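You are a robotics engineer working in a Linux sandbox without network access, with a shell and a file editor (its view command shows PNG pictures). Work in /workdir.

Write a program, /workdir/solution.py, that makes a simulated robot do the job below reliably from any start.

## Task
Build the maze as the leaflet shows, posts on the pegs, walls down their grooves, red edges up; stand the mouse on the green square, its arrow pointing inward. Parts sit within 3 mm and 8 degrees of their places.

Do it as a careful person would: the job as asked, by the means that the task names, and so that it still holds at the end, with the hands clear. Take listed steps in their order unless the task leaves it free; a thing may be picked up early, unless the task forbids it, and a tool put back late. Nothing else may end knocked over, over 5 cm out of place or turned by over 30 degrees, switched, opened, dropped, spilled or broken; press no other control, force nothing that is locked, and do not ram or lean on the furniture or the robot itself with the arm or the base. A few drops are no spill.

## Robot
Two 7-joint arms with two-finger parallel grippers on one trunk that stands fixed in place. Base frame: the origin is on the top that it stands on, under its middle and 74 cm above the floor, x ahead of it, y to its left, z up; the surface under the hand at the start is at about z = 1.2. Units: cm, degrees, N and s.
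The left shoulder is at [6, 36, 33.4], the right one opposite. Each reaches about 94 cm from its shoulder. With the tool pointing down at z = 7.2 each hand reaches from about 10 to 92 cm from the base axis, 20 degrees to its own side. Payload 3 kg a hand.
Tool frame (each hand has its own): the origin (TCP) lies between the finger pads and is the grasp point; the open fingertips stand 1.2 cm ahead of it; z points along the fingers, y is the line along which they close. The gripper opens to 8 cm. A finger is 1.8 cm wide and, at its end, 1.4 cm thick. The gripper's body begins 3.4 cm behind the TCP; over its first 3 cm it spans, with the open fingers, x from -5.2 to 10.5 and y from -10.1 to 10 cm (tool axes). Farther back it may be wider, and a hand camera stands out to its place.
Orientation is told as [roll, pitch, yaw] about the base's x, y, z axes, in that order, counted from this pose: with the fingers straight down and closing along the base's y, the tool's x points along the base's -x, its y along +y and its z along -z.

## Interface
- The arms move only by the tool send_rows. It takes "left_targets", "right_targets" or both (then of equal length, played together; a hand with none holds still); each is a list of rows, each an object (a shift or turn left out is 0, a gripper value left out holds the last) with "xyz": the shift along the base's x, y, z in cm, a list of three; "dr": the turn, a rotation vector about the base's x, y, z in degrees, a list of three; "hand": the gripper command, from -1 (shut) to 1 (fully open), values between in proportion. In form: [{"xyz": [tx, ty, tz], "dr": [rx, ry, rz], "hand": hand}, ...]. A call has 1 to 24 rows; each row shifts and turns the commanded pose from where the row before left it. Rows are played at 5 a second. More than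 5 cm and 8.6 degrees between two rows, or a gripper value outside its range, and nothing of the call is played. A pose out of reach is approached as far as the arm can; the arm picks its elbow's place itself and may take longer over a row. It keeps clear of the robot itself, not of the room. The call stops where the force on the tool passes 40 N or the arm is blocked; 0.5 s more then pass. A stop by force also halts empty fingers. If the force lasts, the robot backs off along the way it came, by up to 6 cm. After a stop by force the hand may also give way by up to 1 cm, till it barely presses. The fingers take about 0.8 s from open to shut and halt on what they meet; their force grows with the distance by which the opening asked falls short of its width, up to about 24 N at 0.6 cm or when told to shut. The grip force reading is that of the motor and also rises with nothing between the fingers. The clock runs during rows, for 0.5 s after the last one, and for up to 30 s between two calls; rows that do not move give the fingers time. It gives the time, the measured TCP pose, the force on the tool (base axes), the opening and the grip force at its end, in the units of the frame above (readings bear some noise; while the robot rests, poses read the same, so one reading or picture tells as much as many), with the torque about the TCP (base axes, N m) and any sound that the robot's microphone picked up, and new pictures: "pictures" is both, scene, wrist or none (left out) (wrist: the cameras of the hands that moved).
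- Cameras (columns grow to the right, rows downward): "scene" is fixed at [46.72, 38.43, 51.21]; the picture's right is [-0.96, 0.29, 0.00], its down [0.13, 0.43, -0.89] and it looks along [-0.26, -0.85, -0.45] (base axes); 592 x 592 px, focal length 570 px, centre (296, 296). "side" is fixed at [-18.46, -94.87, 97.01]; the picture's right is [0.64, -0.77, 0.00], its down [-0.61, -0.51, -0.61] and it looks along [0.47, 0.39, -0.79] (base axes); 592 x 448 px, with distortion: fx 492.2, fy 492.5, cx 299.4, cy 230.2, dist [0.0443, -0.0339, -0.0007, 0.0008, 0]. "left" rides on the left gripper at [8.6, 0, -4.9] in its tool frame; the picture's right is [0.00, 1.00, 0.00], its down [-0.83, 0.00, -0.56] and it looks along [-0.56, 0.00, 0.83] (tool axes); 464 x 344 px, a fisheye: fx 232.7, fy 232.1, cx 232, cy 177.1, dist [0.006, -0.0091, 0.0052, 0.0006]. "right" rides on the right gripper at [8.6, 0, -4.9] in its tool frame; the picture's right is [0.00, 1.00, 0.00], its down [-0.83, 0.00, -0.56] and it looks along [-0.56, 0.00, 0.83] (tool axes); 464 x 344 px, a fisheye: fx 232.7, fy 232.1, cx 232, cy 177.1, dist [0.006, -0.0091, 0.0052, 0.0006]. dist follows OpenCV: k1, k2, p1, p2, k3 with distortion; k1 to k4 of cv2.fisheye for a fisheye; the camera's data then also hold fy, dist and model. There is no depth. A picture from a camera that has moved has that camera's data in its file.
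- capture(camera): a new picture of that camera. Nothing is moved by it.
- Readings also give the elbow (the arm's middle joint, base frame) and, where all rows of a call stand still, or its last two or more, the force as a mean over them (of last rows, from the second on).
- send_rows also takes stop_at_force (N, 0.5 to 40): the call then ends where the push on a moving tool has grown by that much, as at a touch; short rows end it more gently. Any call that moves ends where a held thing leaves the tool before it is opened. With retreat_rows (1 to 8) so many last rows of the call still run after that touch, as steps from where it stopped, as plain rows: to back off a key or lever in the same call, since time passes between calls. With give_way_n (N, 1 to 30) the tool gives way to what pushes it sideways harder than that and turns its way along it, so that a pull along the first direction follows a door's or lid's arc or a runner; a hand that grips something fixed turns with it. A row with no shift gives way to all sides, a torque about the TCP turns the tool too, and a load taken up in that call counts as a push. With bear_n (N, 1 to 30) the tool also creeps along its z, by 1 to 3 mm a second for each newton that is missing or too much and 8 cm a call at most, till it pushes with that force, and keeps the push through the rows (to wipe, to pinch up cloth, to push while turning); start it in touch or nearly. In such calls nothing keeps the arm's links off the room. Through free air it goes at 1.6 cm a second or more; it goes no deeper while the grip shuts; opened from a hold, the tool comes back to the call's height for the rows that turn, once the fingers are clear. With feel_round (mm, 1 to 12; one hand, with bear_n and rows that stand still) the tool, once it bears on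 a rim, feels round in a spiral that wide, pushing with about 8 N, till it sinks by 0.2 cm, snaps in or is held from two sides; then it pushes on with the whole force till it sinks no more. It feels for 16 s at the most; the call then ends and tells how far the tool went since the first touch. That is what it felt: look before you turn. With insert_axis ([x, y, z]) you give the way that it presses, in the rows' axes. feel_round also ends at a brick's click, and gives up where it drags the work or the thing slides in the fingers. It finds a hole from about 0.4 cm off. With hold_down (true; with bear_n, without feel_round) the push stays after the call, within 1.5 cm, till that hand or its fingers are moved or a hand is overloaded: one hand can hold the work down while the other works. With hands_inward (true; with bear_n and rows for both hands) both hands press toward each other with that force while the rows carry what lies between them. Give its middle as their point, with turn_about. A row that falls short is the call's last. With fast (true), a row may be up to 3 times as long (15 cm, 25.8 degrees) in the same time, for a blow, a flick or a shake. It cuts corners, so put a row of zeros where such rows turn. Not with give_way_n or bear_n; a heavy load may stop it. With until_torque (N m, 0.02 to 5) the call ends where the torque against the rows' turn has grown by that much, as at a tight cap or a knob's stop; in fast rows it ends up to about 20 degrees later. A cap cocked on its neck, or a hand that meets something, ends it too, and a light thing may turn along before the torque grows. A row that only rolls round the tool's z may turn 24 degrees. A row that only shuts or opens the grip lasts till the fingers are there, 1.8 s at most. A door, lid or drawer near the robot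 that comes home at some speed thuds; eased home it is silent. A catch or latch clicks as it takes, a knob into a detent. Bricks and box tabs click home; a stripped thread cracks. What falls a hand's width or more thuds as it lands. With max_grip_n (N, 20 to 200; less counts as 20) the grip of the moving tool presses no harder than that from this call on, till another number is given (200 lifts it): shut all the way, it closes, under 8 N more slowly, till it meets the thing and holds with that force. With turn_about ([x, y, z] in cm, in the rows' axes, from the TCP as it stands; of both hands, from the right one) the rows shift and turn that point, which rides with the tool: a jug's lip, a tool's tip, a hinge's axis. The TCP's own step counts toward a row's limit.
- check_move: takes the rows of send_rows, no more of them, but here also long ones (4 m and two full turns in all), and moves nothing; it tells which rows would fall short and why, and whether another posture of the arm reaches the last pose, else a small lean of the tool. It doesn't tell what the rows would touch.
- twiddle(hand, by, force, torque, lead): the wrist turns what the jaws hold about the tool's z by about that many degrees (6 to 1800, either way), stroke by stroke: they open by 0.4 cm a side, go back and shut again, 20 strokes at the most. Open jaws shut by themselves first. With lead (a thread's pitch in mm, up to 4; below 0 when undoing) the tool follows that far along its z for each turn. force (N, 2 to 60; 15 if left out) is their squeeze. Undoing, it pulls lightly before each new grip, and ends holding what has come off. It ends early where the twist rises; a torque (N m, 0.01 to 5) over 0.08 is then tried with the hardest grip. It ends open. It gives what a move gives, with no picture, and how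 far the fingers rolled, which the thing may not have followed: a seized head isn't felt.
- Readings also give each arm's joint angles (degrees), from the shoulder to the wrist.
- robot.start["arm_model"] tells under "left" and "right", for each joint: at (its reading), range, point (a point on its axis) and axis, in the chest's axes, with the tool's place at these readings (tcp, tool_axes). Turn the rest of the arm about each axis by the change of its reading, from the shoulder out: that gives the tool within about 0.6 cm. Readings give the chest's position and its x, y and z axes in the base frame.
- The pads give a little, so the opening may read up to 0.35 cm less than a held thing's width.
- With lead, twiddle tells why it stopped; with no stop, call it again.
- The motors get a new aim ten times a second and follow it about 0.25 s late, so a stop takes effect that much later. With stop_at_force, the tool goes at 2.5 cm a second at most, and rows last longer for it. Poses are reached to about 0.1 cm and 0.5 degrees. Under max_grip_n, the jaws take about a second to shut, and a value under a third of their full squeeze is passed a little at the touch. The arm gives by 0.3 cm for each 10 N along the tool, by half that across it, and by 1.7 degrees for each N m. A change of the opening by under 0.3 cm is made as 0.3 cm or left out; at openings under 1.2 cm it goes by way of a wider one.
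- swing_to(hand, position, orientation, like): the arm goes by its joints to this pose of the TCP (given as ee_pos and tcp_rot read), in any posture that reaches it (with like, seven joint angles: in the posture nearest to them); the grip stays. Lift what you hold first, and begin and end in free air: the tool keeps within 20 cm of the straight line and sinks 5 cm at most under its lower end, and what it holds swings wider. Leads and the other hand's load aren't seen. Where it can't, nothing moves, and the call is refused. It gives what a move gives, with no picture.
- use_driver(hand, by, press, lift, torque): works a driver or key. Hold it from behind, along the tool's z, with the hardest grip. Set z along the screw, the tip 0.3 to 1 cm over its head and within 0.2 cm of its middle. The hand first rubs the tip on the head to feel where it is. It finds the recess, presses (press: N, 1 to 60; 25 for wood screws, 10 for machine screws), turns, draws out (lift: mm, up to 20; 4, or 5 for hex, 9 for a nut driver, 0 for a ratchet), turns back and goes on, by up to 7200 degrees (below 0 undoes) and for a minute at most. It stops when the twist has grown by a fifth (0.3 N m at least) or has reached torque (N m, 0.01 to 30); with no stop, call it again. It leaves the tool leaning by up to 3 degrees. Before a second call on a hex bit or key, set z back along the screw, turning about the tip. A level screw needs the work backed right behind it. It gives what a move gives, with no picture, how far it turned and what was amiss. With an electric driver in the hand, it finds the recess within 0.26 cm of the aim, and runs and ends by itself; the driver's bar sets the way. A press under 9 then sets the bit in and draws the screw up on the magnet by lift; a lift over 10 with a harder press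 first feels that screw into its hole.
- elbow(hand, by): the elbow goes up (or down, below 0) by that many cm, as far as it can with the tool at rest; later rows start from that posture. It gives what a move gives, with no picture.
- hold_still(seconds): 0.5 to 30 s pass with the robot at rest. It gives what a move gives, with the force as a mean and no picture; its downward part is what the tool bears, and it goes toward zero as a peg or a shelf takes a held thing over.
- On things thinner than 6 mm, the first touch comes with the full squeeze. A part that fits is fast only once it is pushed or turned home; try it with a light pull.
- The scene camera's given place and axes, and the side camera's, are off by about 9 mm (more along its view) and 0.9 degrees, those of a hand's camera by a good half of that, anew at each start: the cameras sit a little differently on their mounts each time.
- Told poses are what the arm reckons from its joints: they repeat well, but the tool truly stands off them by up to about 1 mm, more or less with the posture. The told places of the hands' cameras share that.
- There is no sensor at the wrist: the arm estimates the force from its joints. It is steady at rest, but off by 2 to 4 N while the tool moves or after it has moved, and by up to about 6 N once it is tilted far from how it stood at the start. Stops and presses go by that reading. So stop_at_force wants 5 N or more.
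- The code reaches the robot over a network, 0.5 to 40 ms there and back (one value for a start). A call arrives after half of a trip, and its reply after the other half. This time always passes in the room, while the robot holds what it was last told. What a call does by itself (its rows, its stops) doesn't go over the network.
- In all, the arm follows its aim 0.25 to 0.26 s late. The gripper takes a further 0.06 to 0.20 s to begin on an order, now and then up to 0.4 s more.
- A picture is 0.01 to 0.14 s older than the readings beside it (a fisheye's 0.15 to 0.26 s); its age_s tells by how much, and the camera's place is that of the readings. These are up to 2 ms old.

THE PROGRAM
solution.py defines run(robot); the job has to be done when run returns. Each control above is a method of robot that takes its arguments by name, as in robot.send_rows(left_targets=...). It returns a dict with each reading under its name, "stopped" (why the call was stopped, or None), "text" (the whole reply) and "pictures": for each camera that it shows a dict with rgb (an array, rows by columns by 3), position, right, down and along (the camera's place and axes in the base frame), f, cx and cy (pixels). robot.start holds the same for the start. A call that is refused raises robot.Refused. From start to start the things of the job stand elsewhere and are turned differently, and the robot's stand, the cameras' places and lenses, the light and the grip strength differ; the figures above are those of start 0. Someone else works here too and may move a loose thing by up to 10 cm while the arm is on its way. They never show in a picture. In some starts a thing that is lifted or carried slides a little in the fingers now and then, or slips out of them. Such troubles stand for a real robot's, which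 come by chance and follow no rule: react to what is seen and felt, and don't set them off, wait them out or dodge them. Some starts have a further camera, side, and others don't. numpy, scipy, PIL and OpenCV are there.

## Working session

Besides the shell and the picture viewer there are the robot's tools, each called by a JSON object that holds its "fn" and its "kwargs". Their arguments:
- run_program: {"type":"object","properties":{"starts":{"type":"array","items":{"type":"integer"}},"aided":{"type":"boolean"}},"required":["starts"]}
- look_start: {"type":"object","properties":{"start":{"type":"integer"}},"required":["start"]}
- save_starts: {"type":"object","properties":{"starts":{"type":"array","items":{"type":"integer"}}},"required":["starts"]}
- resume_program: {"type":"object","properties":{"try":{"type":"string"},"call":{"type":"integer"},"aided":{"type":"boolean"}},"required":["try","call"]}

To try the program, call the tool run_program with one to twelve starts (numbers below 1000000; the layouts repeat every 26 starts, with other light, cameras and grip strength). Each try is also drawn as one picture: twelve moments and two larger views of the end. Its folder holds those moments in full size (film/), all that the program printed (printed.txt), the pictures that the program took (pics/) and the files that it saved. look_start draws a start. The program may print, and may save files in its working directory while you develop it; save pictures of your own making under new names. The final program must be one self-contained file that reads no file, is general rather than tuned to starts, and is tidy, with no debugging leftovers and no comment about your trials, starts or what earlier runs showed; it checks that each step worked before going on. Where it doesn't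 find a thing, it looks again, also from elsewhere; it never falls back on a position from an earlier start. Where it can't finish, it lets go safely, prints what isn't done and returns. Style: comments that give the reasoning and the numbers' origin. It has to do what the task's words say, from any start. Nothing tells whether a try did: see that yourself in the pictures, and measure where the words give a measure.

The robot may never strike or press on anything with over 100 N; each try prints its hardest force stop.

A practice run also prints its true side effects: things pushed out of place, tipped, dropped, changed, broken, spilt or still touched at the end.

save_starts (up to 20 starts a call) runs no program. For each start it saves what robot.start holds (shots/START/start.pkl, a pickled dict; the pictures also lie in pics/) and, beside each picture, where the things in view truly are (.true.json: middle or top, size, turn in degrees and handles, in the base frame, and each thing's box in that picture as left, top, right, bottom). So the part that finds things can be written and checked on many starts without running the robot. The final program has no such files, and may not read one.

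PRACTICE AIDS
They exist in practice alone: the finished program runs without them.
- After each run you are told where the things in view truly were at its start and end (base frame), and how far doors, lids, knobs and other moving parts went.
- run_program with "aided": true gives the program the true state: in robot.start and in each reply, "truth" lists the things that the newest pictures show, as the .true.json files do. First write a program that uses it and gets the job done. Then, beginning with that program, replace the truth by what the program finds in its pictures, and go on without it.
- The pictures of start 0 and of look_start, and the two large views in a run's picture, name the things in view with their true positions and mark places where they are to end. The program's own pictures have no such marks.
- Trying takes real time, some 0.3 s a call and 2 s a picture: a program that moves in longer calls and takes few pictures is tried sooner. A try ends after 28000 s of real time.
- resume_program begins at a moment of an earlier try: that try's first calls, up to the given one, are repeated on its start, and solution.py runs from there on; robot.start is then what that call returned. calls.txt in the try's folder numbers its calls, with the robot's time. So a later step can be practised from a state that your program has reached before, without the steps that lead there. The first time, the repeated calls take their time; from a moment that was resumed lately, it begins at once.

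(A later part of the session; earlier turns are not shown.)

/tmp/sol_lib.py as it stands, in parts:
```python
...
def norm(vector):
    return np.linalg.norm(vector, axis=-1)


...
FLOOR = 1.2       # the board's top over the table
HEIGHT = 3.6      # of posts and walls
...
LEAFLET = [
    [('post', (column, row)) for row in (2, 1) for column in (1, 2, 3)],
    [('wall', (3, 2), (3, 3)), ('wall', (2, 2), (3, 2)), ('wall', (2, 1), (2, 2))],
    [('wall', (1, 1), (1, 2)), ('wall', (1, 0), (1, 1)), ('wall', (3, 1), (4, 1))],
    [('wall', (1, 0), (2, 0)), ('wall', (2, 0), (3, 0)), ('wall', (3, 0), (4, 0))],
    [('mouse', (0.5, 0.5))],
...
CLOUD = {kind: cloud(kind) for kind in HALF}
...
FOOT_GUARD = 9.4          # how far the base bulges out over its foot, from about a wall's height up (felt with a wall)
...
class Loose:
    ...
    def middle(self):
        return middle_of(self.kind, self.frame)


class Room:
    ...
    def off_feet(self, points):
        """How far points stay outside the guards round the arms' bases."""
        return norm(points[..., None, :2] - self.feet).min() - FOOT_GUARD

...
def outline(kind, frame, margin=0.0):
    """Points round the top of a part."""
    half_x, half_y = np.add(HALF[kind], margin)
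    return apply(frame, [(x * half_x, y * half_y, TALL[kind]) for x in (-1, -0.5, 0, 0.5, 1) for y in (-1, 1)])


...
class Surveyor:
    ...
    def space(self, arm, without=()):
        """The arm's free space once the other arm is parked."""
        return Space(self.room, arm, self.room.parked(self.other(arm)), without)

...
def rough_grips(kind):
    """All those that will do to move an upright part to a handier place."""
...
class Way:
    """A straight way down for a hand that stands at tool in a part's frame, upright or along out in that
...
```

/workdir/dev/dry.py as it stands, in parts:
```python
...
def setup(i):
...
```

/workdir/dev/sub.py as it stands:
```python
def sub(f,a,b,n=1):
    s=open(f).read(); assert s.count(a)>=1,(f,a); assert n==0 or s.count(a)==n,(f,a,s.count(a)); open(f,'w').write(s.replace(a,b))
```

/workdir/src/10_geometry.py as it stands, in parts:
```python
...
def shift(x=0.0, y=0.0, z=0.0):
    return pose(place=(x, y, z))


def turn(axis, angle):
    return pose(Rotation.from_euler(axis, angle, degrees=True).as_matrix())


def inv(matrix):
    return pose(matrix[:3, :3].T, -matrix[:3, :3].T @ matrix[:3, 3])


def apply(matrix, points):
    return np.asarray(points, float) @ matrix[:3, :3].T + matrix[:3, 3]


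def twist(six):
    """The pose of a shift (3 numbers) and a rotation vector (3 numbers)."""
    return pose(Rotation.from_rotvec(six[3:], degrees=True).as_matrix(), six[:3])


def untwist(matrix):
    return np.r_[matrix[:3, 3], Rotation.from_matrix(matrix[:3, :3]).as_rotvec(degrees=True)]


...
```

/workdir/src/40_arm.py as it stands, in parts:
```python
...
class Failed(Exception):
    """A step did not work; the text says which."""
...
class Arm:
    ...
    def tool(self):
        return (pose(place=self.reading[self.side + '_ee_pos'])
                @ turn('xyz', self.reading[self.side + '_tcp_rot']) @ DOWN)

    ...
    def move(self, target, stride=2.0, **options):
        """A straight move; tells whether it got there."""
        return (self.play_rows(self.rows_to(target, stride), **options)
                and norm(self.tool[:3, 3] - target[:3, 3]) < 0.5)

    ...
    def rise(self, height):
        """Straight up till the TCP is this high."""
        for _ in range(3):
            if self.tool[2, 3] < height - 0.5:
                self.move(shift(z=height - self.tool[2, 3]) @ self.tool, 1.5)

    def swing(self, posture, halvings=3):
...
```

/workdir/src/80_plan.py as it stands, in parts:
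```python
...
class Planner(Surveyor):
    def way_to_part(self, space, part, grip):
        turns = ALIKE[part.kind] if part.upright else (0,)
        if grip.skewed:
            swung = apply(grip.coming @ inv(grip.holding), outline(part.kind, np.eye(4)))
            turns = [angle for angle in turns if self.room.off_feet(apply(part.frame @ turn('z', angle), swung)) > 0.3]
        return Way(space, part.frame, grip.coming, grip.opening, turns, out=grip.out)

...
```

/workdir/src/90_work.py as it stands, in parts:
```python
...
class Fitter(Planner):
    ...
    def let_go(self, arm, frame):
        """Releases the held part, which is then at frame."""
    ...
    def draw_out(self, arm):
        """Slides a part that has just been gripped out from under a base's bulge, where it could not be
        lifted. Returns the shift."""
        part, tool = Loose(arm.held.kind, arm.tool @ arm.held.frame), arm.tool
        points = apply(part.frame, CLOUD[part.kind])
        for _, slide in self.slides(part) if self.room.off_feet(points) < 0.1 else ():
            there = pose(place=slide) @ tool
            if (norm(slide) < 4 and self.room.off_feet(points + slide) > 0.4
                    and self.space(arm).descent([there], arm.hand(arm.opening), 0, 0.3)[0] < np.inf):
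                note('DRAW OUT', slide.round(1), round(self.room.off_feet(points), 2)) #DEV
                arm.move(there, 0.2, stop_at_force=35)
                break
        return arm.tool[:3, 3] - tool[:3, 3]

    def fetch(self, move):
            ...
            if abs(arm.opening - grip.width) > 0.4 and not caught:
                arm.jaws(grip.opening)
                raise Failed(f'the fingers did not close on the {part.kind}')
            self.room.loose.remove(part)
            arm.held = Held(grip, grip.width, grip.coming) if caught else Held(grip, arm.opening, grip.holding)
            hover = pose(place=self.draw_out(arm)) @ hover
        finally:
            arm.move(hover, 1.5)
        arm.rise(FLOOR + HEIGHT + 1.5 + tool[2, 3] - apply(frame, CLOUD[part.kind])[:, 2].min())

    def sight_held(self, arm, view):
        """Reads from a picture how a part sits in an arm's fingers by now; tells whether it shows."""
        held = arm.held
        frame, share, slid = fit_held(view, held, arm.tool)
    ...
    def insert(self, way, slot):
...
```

{"fn": "run_program", "kwargs": {"starts": [37]}}

```text
start 37: the program ran to its end; ended at 90 s after 86 calls; force stops 1, the hardest at 45 N; side effects: mz wall2 is still touched; picture: runs/058_start37/film.png
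truly, at the start (base frame, cm): maze post middle [39.4, -32.2, 1.8], turned 148.0 degrees; maze post middle [34.0, 32.2, 1.8], turned 27.0 degrees; maze post middle [16.9, -30.7, 1.8], turned -3.0 degrees; maze post middle [48.6, 37.2, 1.8], turned 15.0 degrees; maze post middle [39.7, -37.8, 1.8], turned 51.0 degrees; maze post middle [29.6, 35.5, 1.8], turned -137.0 degrees; maze wall middle [39.3, 33.9, 1.8], turned 106.0 degrees; maze wall middle [52.5, -37.7, 1.8], turned 8.0 degrees; maze wall middle [16.6, 28.5, 1.8], turned 76.0 degrees; maze wall middle [12.2, -16.6, 1.8], turned -101.0 degrees; maze wall middle [47.0, 28.7, 1.8], turned -94.0 degrees; maze wall middle [31.3, -26.6, 1.8], turned -94.0 degrees; maze wall middle [11.1, 13.3, 1.8], turned 50.0 degrees; maze wall middle [45.7, -27.1, 1.8], turned 91.0 degrees; maze wall middle [57.1, 28.0, 1.8], turned -93.0 degrees; robot mouse middle [41.4, -44.1, 1.1], turned -132.0 degrees
truly, at the end (base frame, cm): maze post middle [39.4, -32.2, 1.8], turned 148.0 degrees; maze post middle [34.0, 32.2, 1.8], turned 27.0 degrees; maze post middle [16.9, -30.7, 1.8], turned -3.0 degrees; maze post middle [48.6, 37.2, 1.8], turned 15.0 degrees; maze post middle [39.7, -37.8, 1.8], turned 51.0 degrees; maze post middle [29.6, 35.5, 1.8], turned -137.0 degrees; maze wall middle [39.3, 33.9, 1.8], turned 106.0 degrees; maze wall middle [52.5, -37.7, 1.8], turned 8.0 degrees; maze wall middle [15.7, 28.7, 2.0], turned 94.0 degrees; maze wall middle [12.2, -16.6, 1.8], turned -101.0 degrees; maze wall middle [47.0, 28.7, 1.8], turned -94.0 degrees; maze wall middle [31.3, -26.6, 1.8], turned -94.0 degrees; maze wall middle [11.1, 13.3, 1.8], turned 50.0 degrees; maze wall middle [45.7, -27.1, 1.8], turned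 91.0 degrees; maze wall middle [57.1, 28.0, 1.8], turned -93.0 degrees; robot mouse middle [41.4, -44.1, 1.1], turned -132.0 degrees
in [15.7 28.7  0.   0.3 -0.2 92.3] off -0.44 ([-16.4, 4.5, -1.0], [0.06, -0.32, 0.53]) 0.96 
   radial [15.7 28.7  0.  -0.2 -0.5 92.9] off -0.46 ([-0.3, 1.4, 0.0], [-0.55, -0.34, 0.17]) 0.96 in row 5 (right hand): the force on the tool changed by as muc
in [15.8 28.7  0.   0.2 -0.2 92.4] off -0.37 ([-12.2, 7.8, 0.6], [-0.29, -0.5, 0.52]) 0.96 
   yaw [15.8 28.7  0.1  0.4  0.1 90.8] off -0.19 ([-13.3, 5.9, 0.1], [0.12, -0.49, 0.7]) 0.99 
in [15.9 28.7  0.1  0.  -0.2 92. ] off -0.25 ([-21.4, 15.8, -0.9], [-0.01, -0.3, 0.61]) 0.99 
   diag [15.8 28.7  0.  -0.4 -0.5 93.3] off -0.41 ([0.6, 1.1, 1.7], [-0.33, -0.3, 0.4]) 0.96 in row 3 (right hand): the force on the tool changed by as muc
in [15.9 28.7  0.   0.2 -0.  92. ] off -0.26 ([-9.9, 8.1, 1.3], [-0.42, -0.49, 0.78]) 0.99 
   along [15.8 28.7  0.  -0.1 -0.3 92.9] off -0.37 ([0.7, 2.4, -0.5], [-0.41, -0.38, 0.51]) 0.96 in row 4 (right hand): the force on the tool changed by as muc
in [15.8 28.7  0.   0.2  0.1 92. ] off -0.26 ([-9.0, 7.1, -0.9], [-0.23, -0.43, 0.86]) 0.99 
   radial [15.8 28.7 -0.  -0.3 -0.3 92.9] off -0.39 ([1.5, 1.2, -1.0], [-0.29, -0.12, 0.45]) 0.96 in row 6 (right hand): the force on the tool changed by as muc
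done
```

```bash
cd /workdir && export OMP_NUM_THREADS=1 && grep -n "def twist" -A8 src/10_geometry.py && python - <<'EOF'
import sys; sys.path.insert(0,'dev')
from sub import sub
sub('src/80_plan.py', '''            swung = apply(grip.coming @ inv(grip.holding), outline(part.kind, np.eye(4)))
            turns = [angle for angle in turns if self.room.off_feet(apply(part.frame @ turn('z', angle), swung)) > 0.3]
''', '''            # The pads must not swing the part toward a base's bulge: a standing one wedges fast under it.
            swing, least = untwist(grip.coming @ inv(grip.holding)), self.room.off_feet(outline(part.kind, part.frame))
            swung = np.vstack([outline(part.kind, twist(share * swing)) for share in (0.3, 0.6, 1)])
            turns = [angle for angle in turns
                     if self.room.off_feet(apply(part.frame @ turn('z', angle), swung)) > min(least, 0.5)]
''')
sub('src/40_arm.py', '''        """Straight up till the TCP is this high."""
        for _ in range(3):
            if self.tool[2, 3] < height - 0.5:
                self.move(shift(z=height - self.tool[2, 3]) @ self.tool, 1.5)
''', '''        """Straight up till the TCP is this high."""
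        for _ in range(3):
            if self.tool[2, 3] < height - 0.5:
                self.move(shift(z=height - self.tool[2, 3]) @ self.tool, 1.5)
''')
sub('src/90_work.py', "arm.move(there, 0.2, stop_at_force=35)", "arm.move(there, 0.3, stop_at_force=20)")
sub('src/90_work.py', '''        arm.rise(FLOOR + HEIGHT + 1.5 + tool[2, 3] - apply(frame, CLOUD[part.kind])[:, 2].min())
''', '''        arm.rise(FLOOR + HEIGHT + 1.5 + tool[2, 3] - apply(frame, CLOUD[part.kind])[:, 2].min())
        if arm.tool[2, 3] < halfway[2, 3]:
            self.let_go(arm, frame).escapes = part.escapes
            raise Failed(f'the {part.kind} does not come up')
''')
EOF
python dev/build.py && awk 'length>120' src/*.py | grep -v DEV; (python dev/dry.py 2 6 11 14 16 > /tmp/dry1.txt 2>&1 & python dev/dry.py 17 19 23 20 5 > /tmp/dry2.txt 2>&1; wait); cat /tmp/dry1.txt /tmp/dry2.txt | cut -c1-170
```

```text
37:def twist(six):
38-    """The pose of a shift (3 numbers) and a rotation vector (3 numbers)."""
39-    return pose(Rotation.from_rotvec(six[3:], degrees=True).as_matrix(), six[:3])
40-
41-
42-def untwist(matrix):
43-    return np.r_[matrix[:3, 3], Rotation.from_matrix(matrix[:3, :3]).as_rotvec(degrees=True)]
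44-
45-
2452 lines
2 ('post', (2, 2)) left post [ 10.8 -22. ] ([0.0, 0.0, 2.8], [0.0, 1.0, 0.0], -22, 0, 0) 1.9 relay [32. 15.]
2 ('post', (1, 2)) left post [10.6 -3.2] ([0.0, 0.0, 3.0], [0.0, 1.0, 0.0], 60, 0, 0) 2.6 relay [36.  7.]
2 ('wall', (2, 0), (3, 0)) right wall [ 17.3 -31.3] ([4.4, 0.0, 2.9], [0.0, 1.0, 0.0], 48, 0, 3) 4.1 relay [ 36. -73.]
2 ('wall', (2, 0), (3, 0)) right wall [ 36.4 -72.6] ([3.9, 0.0, 3.0], [0.0, 1.0, 0.0], 60, 0, 0) 6.7 direct short 2.0
2 ('wall', (3, 0), (4, 0)) right wall [ 8.7 -8.3] ([3.0, 0.0, 2.8], [0.0, 1.0, 0.0], 36, 0, 0) 5.8 direct short 1.4
2 ('wall', (1, 0), (2, 0)) right wall [ 13. -48.] ([0.0, 0.0, 2.9], [0.0, 1.0, 0.0], 48, 11, -36) 5.2 relay [44. 15.]
2 ('mouse', (0.5, 0.5)) right mouse [ 10.6 -61.8] ([-1.5, 0.0, 2.5], [-1.0, 0.0, 0.0], 24, 0, 0) 3.7 direct short 0.0
2 carries 20 cpu 80
6 ('post', (2, 2)) right wall [ 7.3 15.3] ([0.0, 0.0, 2.8], [0.0, 1.0, 0.0], -22, -6, -2) 2.2 relay [ 40. -43.]
6 ('post', (2, 2)) left post [ 9.6 24.1] ([0.0, 0.0, 3.0], [0.0, 1.0, 0.0], 60, 0, 14) 4.4 relay [ 32. -31.]
6 ('wall', (2, 0), (3, 0)) left wall [55.9 31.5] ([0.0, 0.0, 2.8], [0.0, 1.0, 0.0], 12, 0, 43) 2.7 relay [44. 45.]
6 carries 19 cpu 62
11 ('post', (2, 2)) right post [ 16.9 -30.7] ([1.1, 0.0, 3.0], [0.0, 1.0, 0.0], 60, 0, 0) 3.3 relay [ 32. -39.]
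11 ('wall', (2, 0), (3, 0)) left wall [16.6 28.5] ([4.4, 0.0, 2.9], [0.0, 1.0, 0.0], 48, 0, 0) 5.1 relay [44. 45.]
11 carries 18 cpu 48
14 ('post', (3, 2)) right post [ 11.  -25.2] ([0.0, 0.0, 3.0], [0.0, 1.0, 0.0], 60, 0, -31) 5.6 relay [ 40. -79.]
14 ('wall', (1, 0), (2, 0)) right wall [11.1  4.1] ([3.9, 0.0, 3.0], [0.0, 1.0, 0.0], 60, 0, 0) 7.6 direct short 2.0
14 ('mouse', (0.5, 0.5)) right mouse [ 15.8 -59.7] ([-1.5, 0.0, 2.4], [-1.0, 0.0, 0.0], -10, 0, 0) 4.0 direct short 0.0
14 carries 17 cpu 30
16 ('post', (2, 2)) left post [12.3 -3.7] ([0.0, 0.0, 2.9], [0.0, 1.0, 0.0], 48, 0, -10) 2.8 relay [32. 33.]
16 ('wall', (3, 0), (4, 0)) left wall [ 21.5 -29.4] ([3.0, 0.0, 2.8], [0.0, 1.0, 0.0], 24, 0, 0) 5.8 direct short 0.8
16 ('wall', (1, 0), (2, 0)) left wall [ 6.5 15.3] ([3.9, 0.0, 3.0], [0.0, 1.0, 0.0], 60, 0, 0) 6.7 direct short 2.0
16 ('wall', (2, 0), (3, 0)) PUSH left wall [16.8 35. ] [ 1.8 12.6  0. ] [ 16.9  27.6   3.4  -9.4  60.6 -15.1] 6.0
16 carries 18 cpu 126
17 ('post', (1, 2)) right post [11.9 -3.4] ([0.0, 0.0, 2.9], [0.0, 1.0, 0.0], 48, 0, 1) 2.5 relay [32. 21.]
17 ('wall', (3, 0), (4, 0)) right wall [8.9 9.7] ([3.9, 0.0, 3.0], [0.0, 1.0, 0.0], 60, 0, 0) 7.1 direct short 2.0
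17 ('wall', (2, 0), (3, 0)) right wall [15.9 27.1] ([-1.8, 0.0, 2.8], [0.0, 1.0, 0.0], -22, 0, 0) 3.0 relay [40. 25.]
17 ('wall', (1, 0), (2, 0)) left wall [31.7  3.1] ([3.9, 0.0, 2.8], [0.0, 1.0, 0.0], 24, 0, 12) 3.5 relay [44. 25.]
17 ('mouse', (0.5, 0.5)) right mouse [ 19.1 -60.2] ([-1.5, 0.0, 2.5], [-1.0, 0.0, 0.0], 24, 0, 0) 1.8 direct short 0.0
17 carries 19 cpu 61
19 ('wall', (2, 0), (3, 0)) DRAG left wall [ 18.8 -31.9] [-0.7 12.   0. ] [ 19.5 -30.    5.1  -1.2  40.    3.4] 6.0
19 ('wall', (2, 0), (3, 0)) right wall [ 20.6 -68. ] ([3.9, 0.0, 3.0], [0.0, 1.0, 0.0], 60, 0, 0) 7.1 direct short 2.0
19 ('wall', (3, 0), (4, 0)) right wall [4.  6.9] ([3.9, 0.0, 3.0], [0.0, 1.0, 0.0], 60, 0, 0) 6.2 direct short 2.0
19 ('wall', (1, 0), (2, 0)) left wall [ 18.1 -19.9] ([0.0, 0.0, 2.8], [0.0, 1.0, 0.0], 0, 0, -3) 1.2 relay [44. 15.]
19 ('mouse', (0.5, 0.5)) right mouse [ 12.5 -59.1] ([-1.5, 0.0, 2.4], [-1.0, 0.0, 0.0], 12, 0, 0) 3.3 direct short 0.0
19 carries 18 cpu 109
23 ('post', (2, 2)) left post [10.3 -4.7] ([0.0, 0.0, 3.0], [0.0, 1.0, 0.0], 60, 0, -5) 2.5 relay [44. 45.]
23 ('wall', (2, 0), (3, 0)) right wall [ 8.4 21. ] ([0.0, 0.0, 2.8], [0.0, 1.0, 0.0], -10, 21, 22) 4.4 relay [ 44. -43.]
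23 ('mouse', (0.5, 0.5)) right mouse [ 11.4 -18.6] ([0.0, 0.0, 1.5], [-1.0, 0.0, 0.0], 12, 0, 0) 6.7 direct short 0.0
23 carries 18 cpu 49
20 ('wall', (1, 0), (2, 0)) right wall [ 17.3 -61.5] ([3.9, 0.0, 3.0], [0.0, 1.0, 0.0], 60, 0, 0) 7.3 direct short 2.0
20 ('mouse', (0.5, 0.5)) right mouse [ 12.4 -74.3] ([-1.5, 0.0, 2.4], [-1.0, 0.0, 0.0], -10, 0, 0) 3.0 direct short 0.0
20 carries 16 cpu 24
5 ('wall', (2, 0), (3, 0)) right wall [ 17.8 -46.8] ([3.9, 0.0, 3.0], [0.0, 1.0, 0.0], 60, 0, 0) 7.7 direct short 2.0
5 ('wall', (1, 0), (2, 0)) DRAG left wall [ 12.1 -23.7] [-3.3  7.3  0. ] [ 12.4 -23.6   5.1 -10.7  49.2  22.9] 4.3
5 ('mouse', (0.5, 0.5)) right mouse [ 39.  -62.1] ([-1.5, 0.0, 2.5], [-1.0, 0.0, 0.0], 24, 0, 0) 1.7 direct short 0.0
5 carries 17 cpu 252
```

```bash
cd /workdir && for d in runs/0[34]*_start*; do s=${d##*start}; if [ $((s%26)) = 5 ] && [ -f $d/log.txt ]; then echo $d; grep -E "PLAN.*wall \[ ?1[12]\.[0-9] +-2[34]" $d/log.txt | cut -c1-200; fi; done; cat > /tmp/t3.py <<'EOF'
import sys; sys.path.insert(0,'dev')
from dry import *
P=setup(5); room=P.room
room.built=[s for st in LEAFLET[:3] for s in st]+[('wall',(2,0),(3,0)),('wall',(3,0),(4,0))]
part=min(room.loose,key=lambda p:norm(p.middle[:2]-(12.1,-23.7))); room.loose=[part]+[p for p in room.loose if p.kind=='mouse']
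res=[]
for arm in P.arms:
    sp=P.space(arm)
    for g in rough_grips('wall'):
        for a in (0,180):
            w=Way(sp,part.frame,g.coming,g.opening,(a,),out=g.out)
            if w.cost<np.inf:
                sw=apply(g.coming@inv(g.holding),outline('wall',np.eye(4)))
                res.append((round(w.cost+g.cost,1),arm.side,g.name,round(room.off_feet(apply(w.frame,sw))+FOOT_GUARD,2)))
for r in sorted(res,key=lambda r:r[0])[:12]: print(r)
EOF
OMP_NUM_THREADS=1 python /tmp/t3.py
```

```text
runs/034_start109
  # PLAN ('wall', (1, 0), (2, 0)) right wall [ 12.1 -23.9   1.8] ([1.8, 0.0, 2.8], [0.0, 1.0, 0.0], 36, 18, -27) 6.3 relay
runs/038_start161
(np.float64(4.7), 'left', ([-1.8, 0.0, 2.8], [0.0, 1.0, 0.0], -22, 0, -45), np.float64(7.99))
(np.float64(4.8), 'left', ([-3.0, 0.0, 2.8], [0.0, 1.0, 0.0], -22, 0, -42), np.float64(7.62))
(np.float64(4.9), 'left', ([-3.9, 0.0, 2.8], [0.0, 1.0, 0.0], -22, 0, -35), np.float64(7.82))
(np.float64(5.0), 'left', ([-3.9, 0.0, 2.8], [0.0, 1.0, 0.0], -10, 0, -37), np.float64(7.58))
(np.float64(5.0), 'left', ([-3.0, 0.0, 2.8], [0.0, 1.0, 0.0], -22, 6, -36), np.float64(7.86))
(np.float64(5.1), 'left', ([-3.9, 0.0, 2.8], [0.0, 1.0, 0.0], -10, -3, -39), np.float64(7.44))
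(np.float64(5.1), 'left', ([-3.9, 0.0, 2.8], [0.0, 1.0, 0.0], -22, 3, -43), np.float64(7.13))
(np.float64(5.1), 'left', ([-3.9, 0.0, 2.8], [0.0, 1.0, 0.0], -10, -15, -36), np.float64(7.86))
(np.float64(5.3), 'left', ([-3.9, 0.0, 2.8], [0.0, 1.0, 0.0], -10, -8, -43), np.float64(7.27))
(np.float64(5.3), 'left', ([-3.0, 0.0, 2.8], [0.0, 1.0, 0.0], -22, -9, -45), np.float64(7.51))
(np.float64(5.5), 'left', ([-3.9, 0.0, 2.8], [0.0, 1.0, 0.0], -22, -14, -38), np.float64(7.74))
(np.float64(5.8), 'right', ([3.0, 0.0, 2.9], [0.0, 1.0, 0.0], 48, 0, -40), np.float64(7.81))
```

```bash
cd /workdir && sed -i 's/for r in sorted(res,key=lambda r:r\[0\])\[:12\]: print(r)/for r in sorted(res,key=lambda r:-r[3])[:8]: print(r)/' /tmp/t3.py && OMP_NUM_THREADS=1 python /tmp/t3.py; grep PLAN runs/038_start161/log.txt | tail -5 | cut -c1-170; grep -E "^(5|20) |^$" dev/*.txt /tmp/dry*.old 2>/dev/null | head
```

```text
(np.float64(6.3), 'right', ([1.8, 0.0, 2.8], [0.0, 1.0, 0.0], 36, 18, -27), np.float64(9.53))
(np.float64(7.1), 'left', ([1.8, 0.0, 2.8], [0.0, 1.0, 0.0], 36, 18, -27), np.float64(9.53))
(np.float64(7.0), 'right', ([3.0, 0.0, 2.9], [0.0, 1.0, 0.0], 48, 0, 47), np.float64(9.25))
(np.float64(6.6), 'left', ([3.0, 0.0, 2.9], [0.0, 1.0, 0.0], 48, 0, 47), np.float64(9.25))
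(np.float64(7.3), 'right', ([3.0, 0.0, 2.9], [0.0, 1.0, 0.0], 48, 0, 48), np.float64(9.21))
(np.float64(6.8), 'left', ([3.0, 0.0, 2.9], [0.0, 1.0, 0.0], 48, 0, 48), np.float64(9.21))
(np.float64(7.3), 'right', ([3.9, 0.0, 2.9], [0.0, 1.0, 0.0], 48, 0, 44), np.float64(9.15))
(np.float64(6.9), 'left', ([3.9, 0.0, 2.9], [0.0, 1.0, 0.0], 48, 0, 44), np.float64(9.15))
  # PLAN ('wall', (2, 0), (3, 0)) right wall [ 17.8 -46.9   1.8] ([3.9, 0.0, 3.0], [0.0, 1.0, 0.0], 60, 0, 0) 7.37 direct short 2.0
  # PLAN ('wall', (3, 0), (4, 0)) right wall [ 26.3 -56.3   1.8] ([1.8, 0.0, 2.8], [0.0, 1.0, 0.0], 12, 0, 0) 4.4 direct short 0.0
  # PLAN ('wall', (1, 0), (2, 0)) right wall [ 12.  -23.8   1.8] ([1.8, 0.0, 2.8], [0.0, 1.0, 0.0], 36, 18, -27) 6.22 relay
  # PLAN ('wall', (1, 0), (2, 0)) left wall [44.4 15.3  1.8] ([0.0, 0.0, 2.8], [0.0, 1.0, 0.0], -10, 0, 0) 2.1 direct short 0.0
  # PLAN ('mouse', (0.5, 0.5)) right mouse [ 38.9 -62.2   1.1] ([-1.5, 0.0, 2.5], [-1.0, 0.0, 0.0], 24, 0, 0) 1.98 direct short 0.0
```

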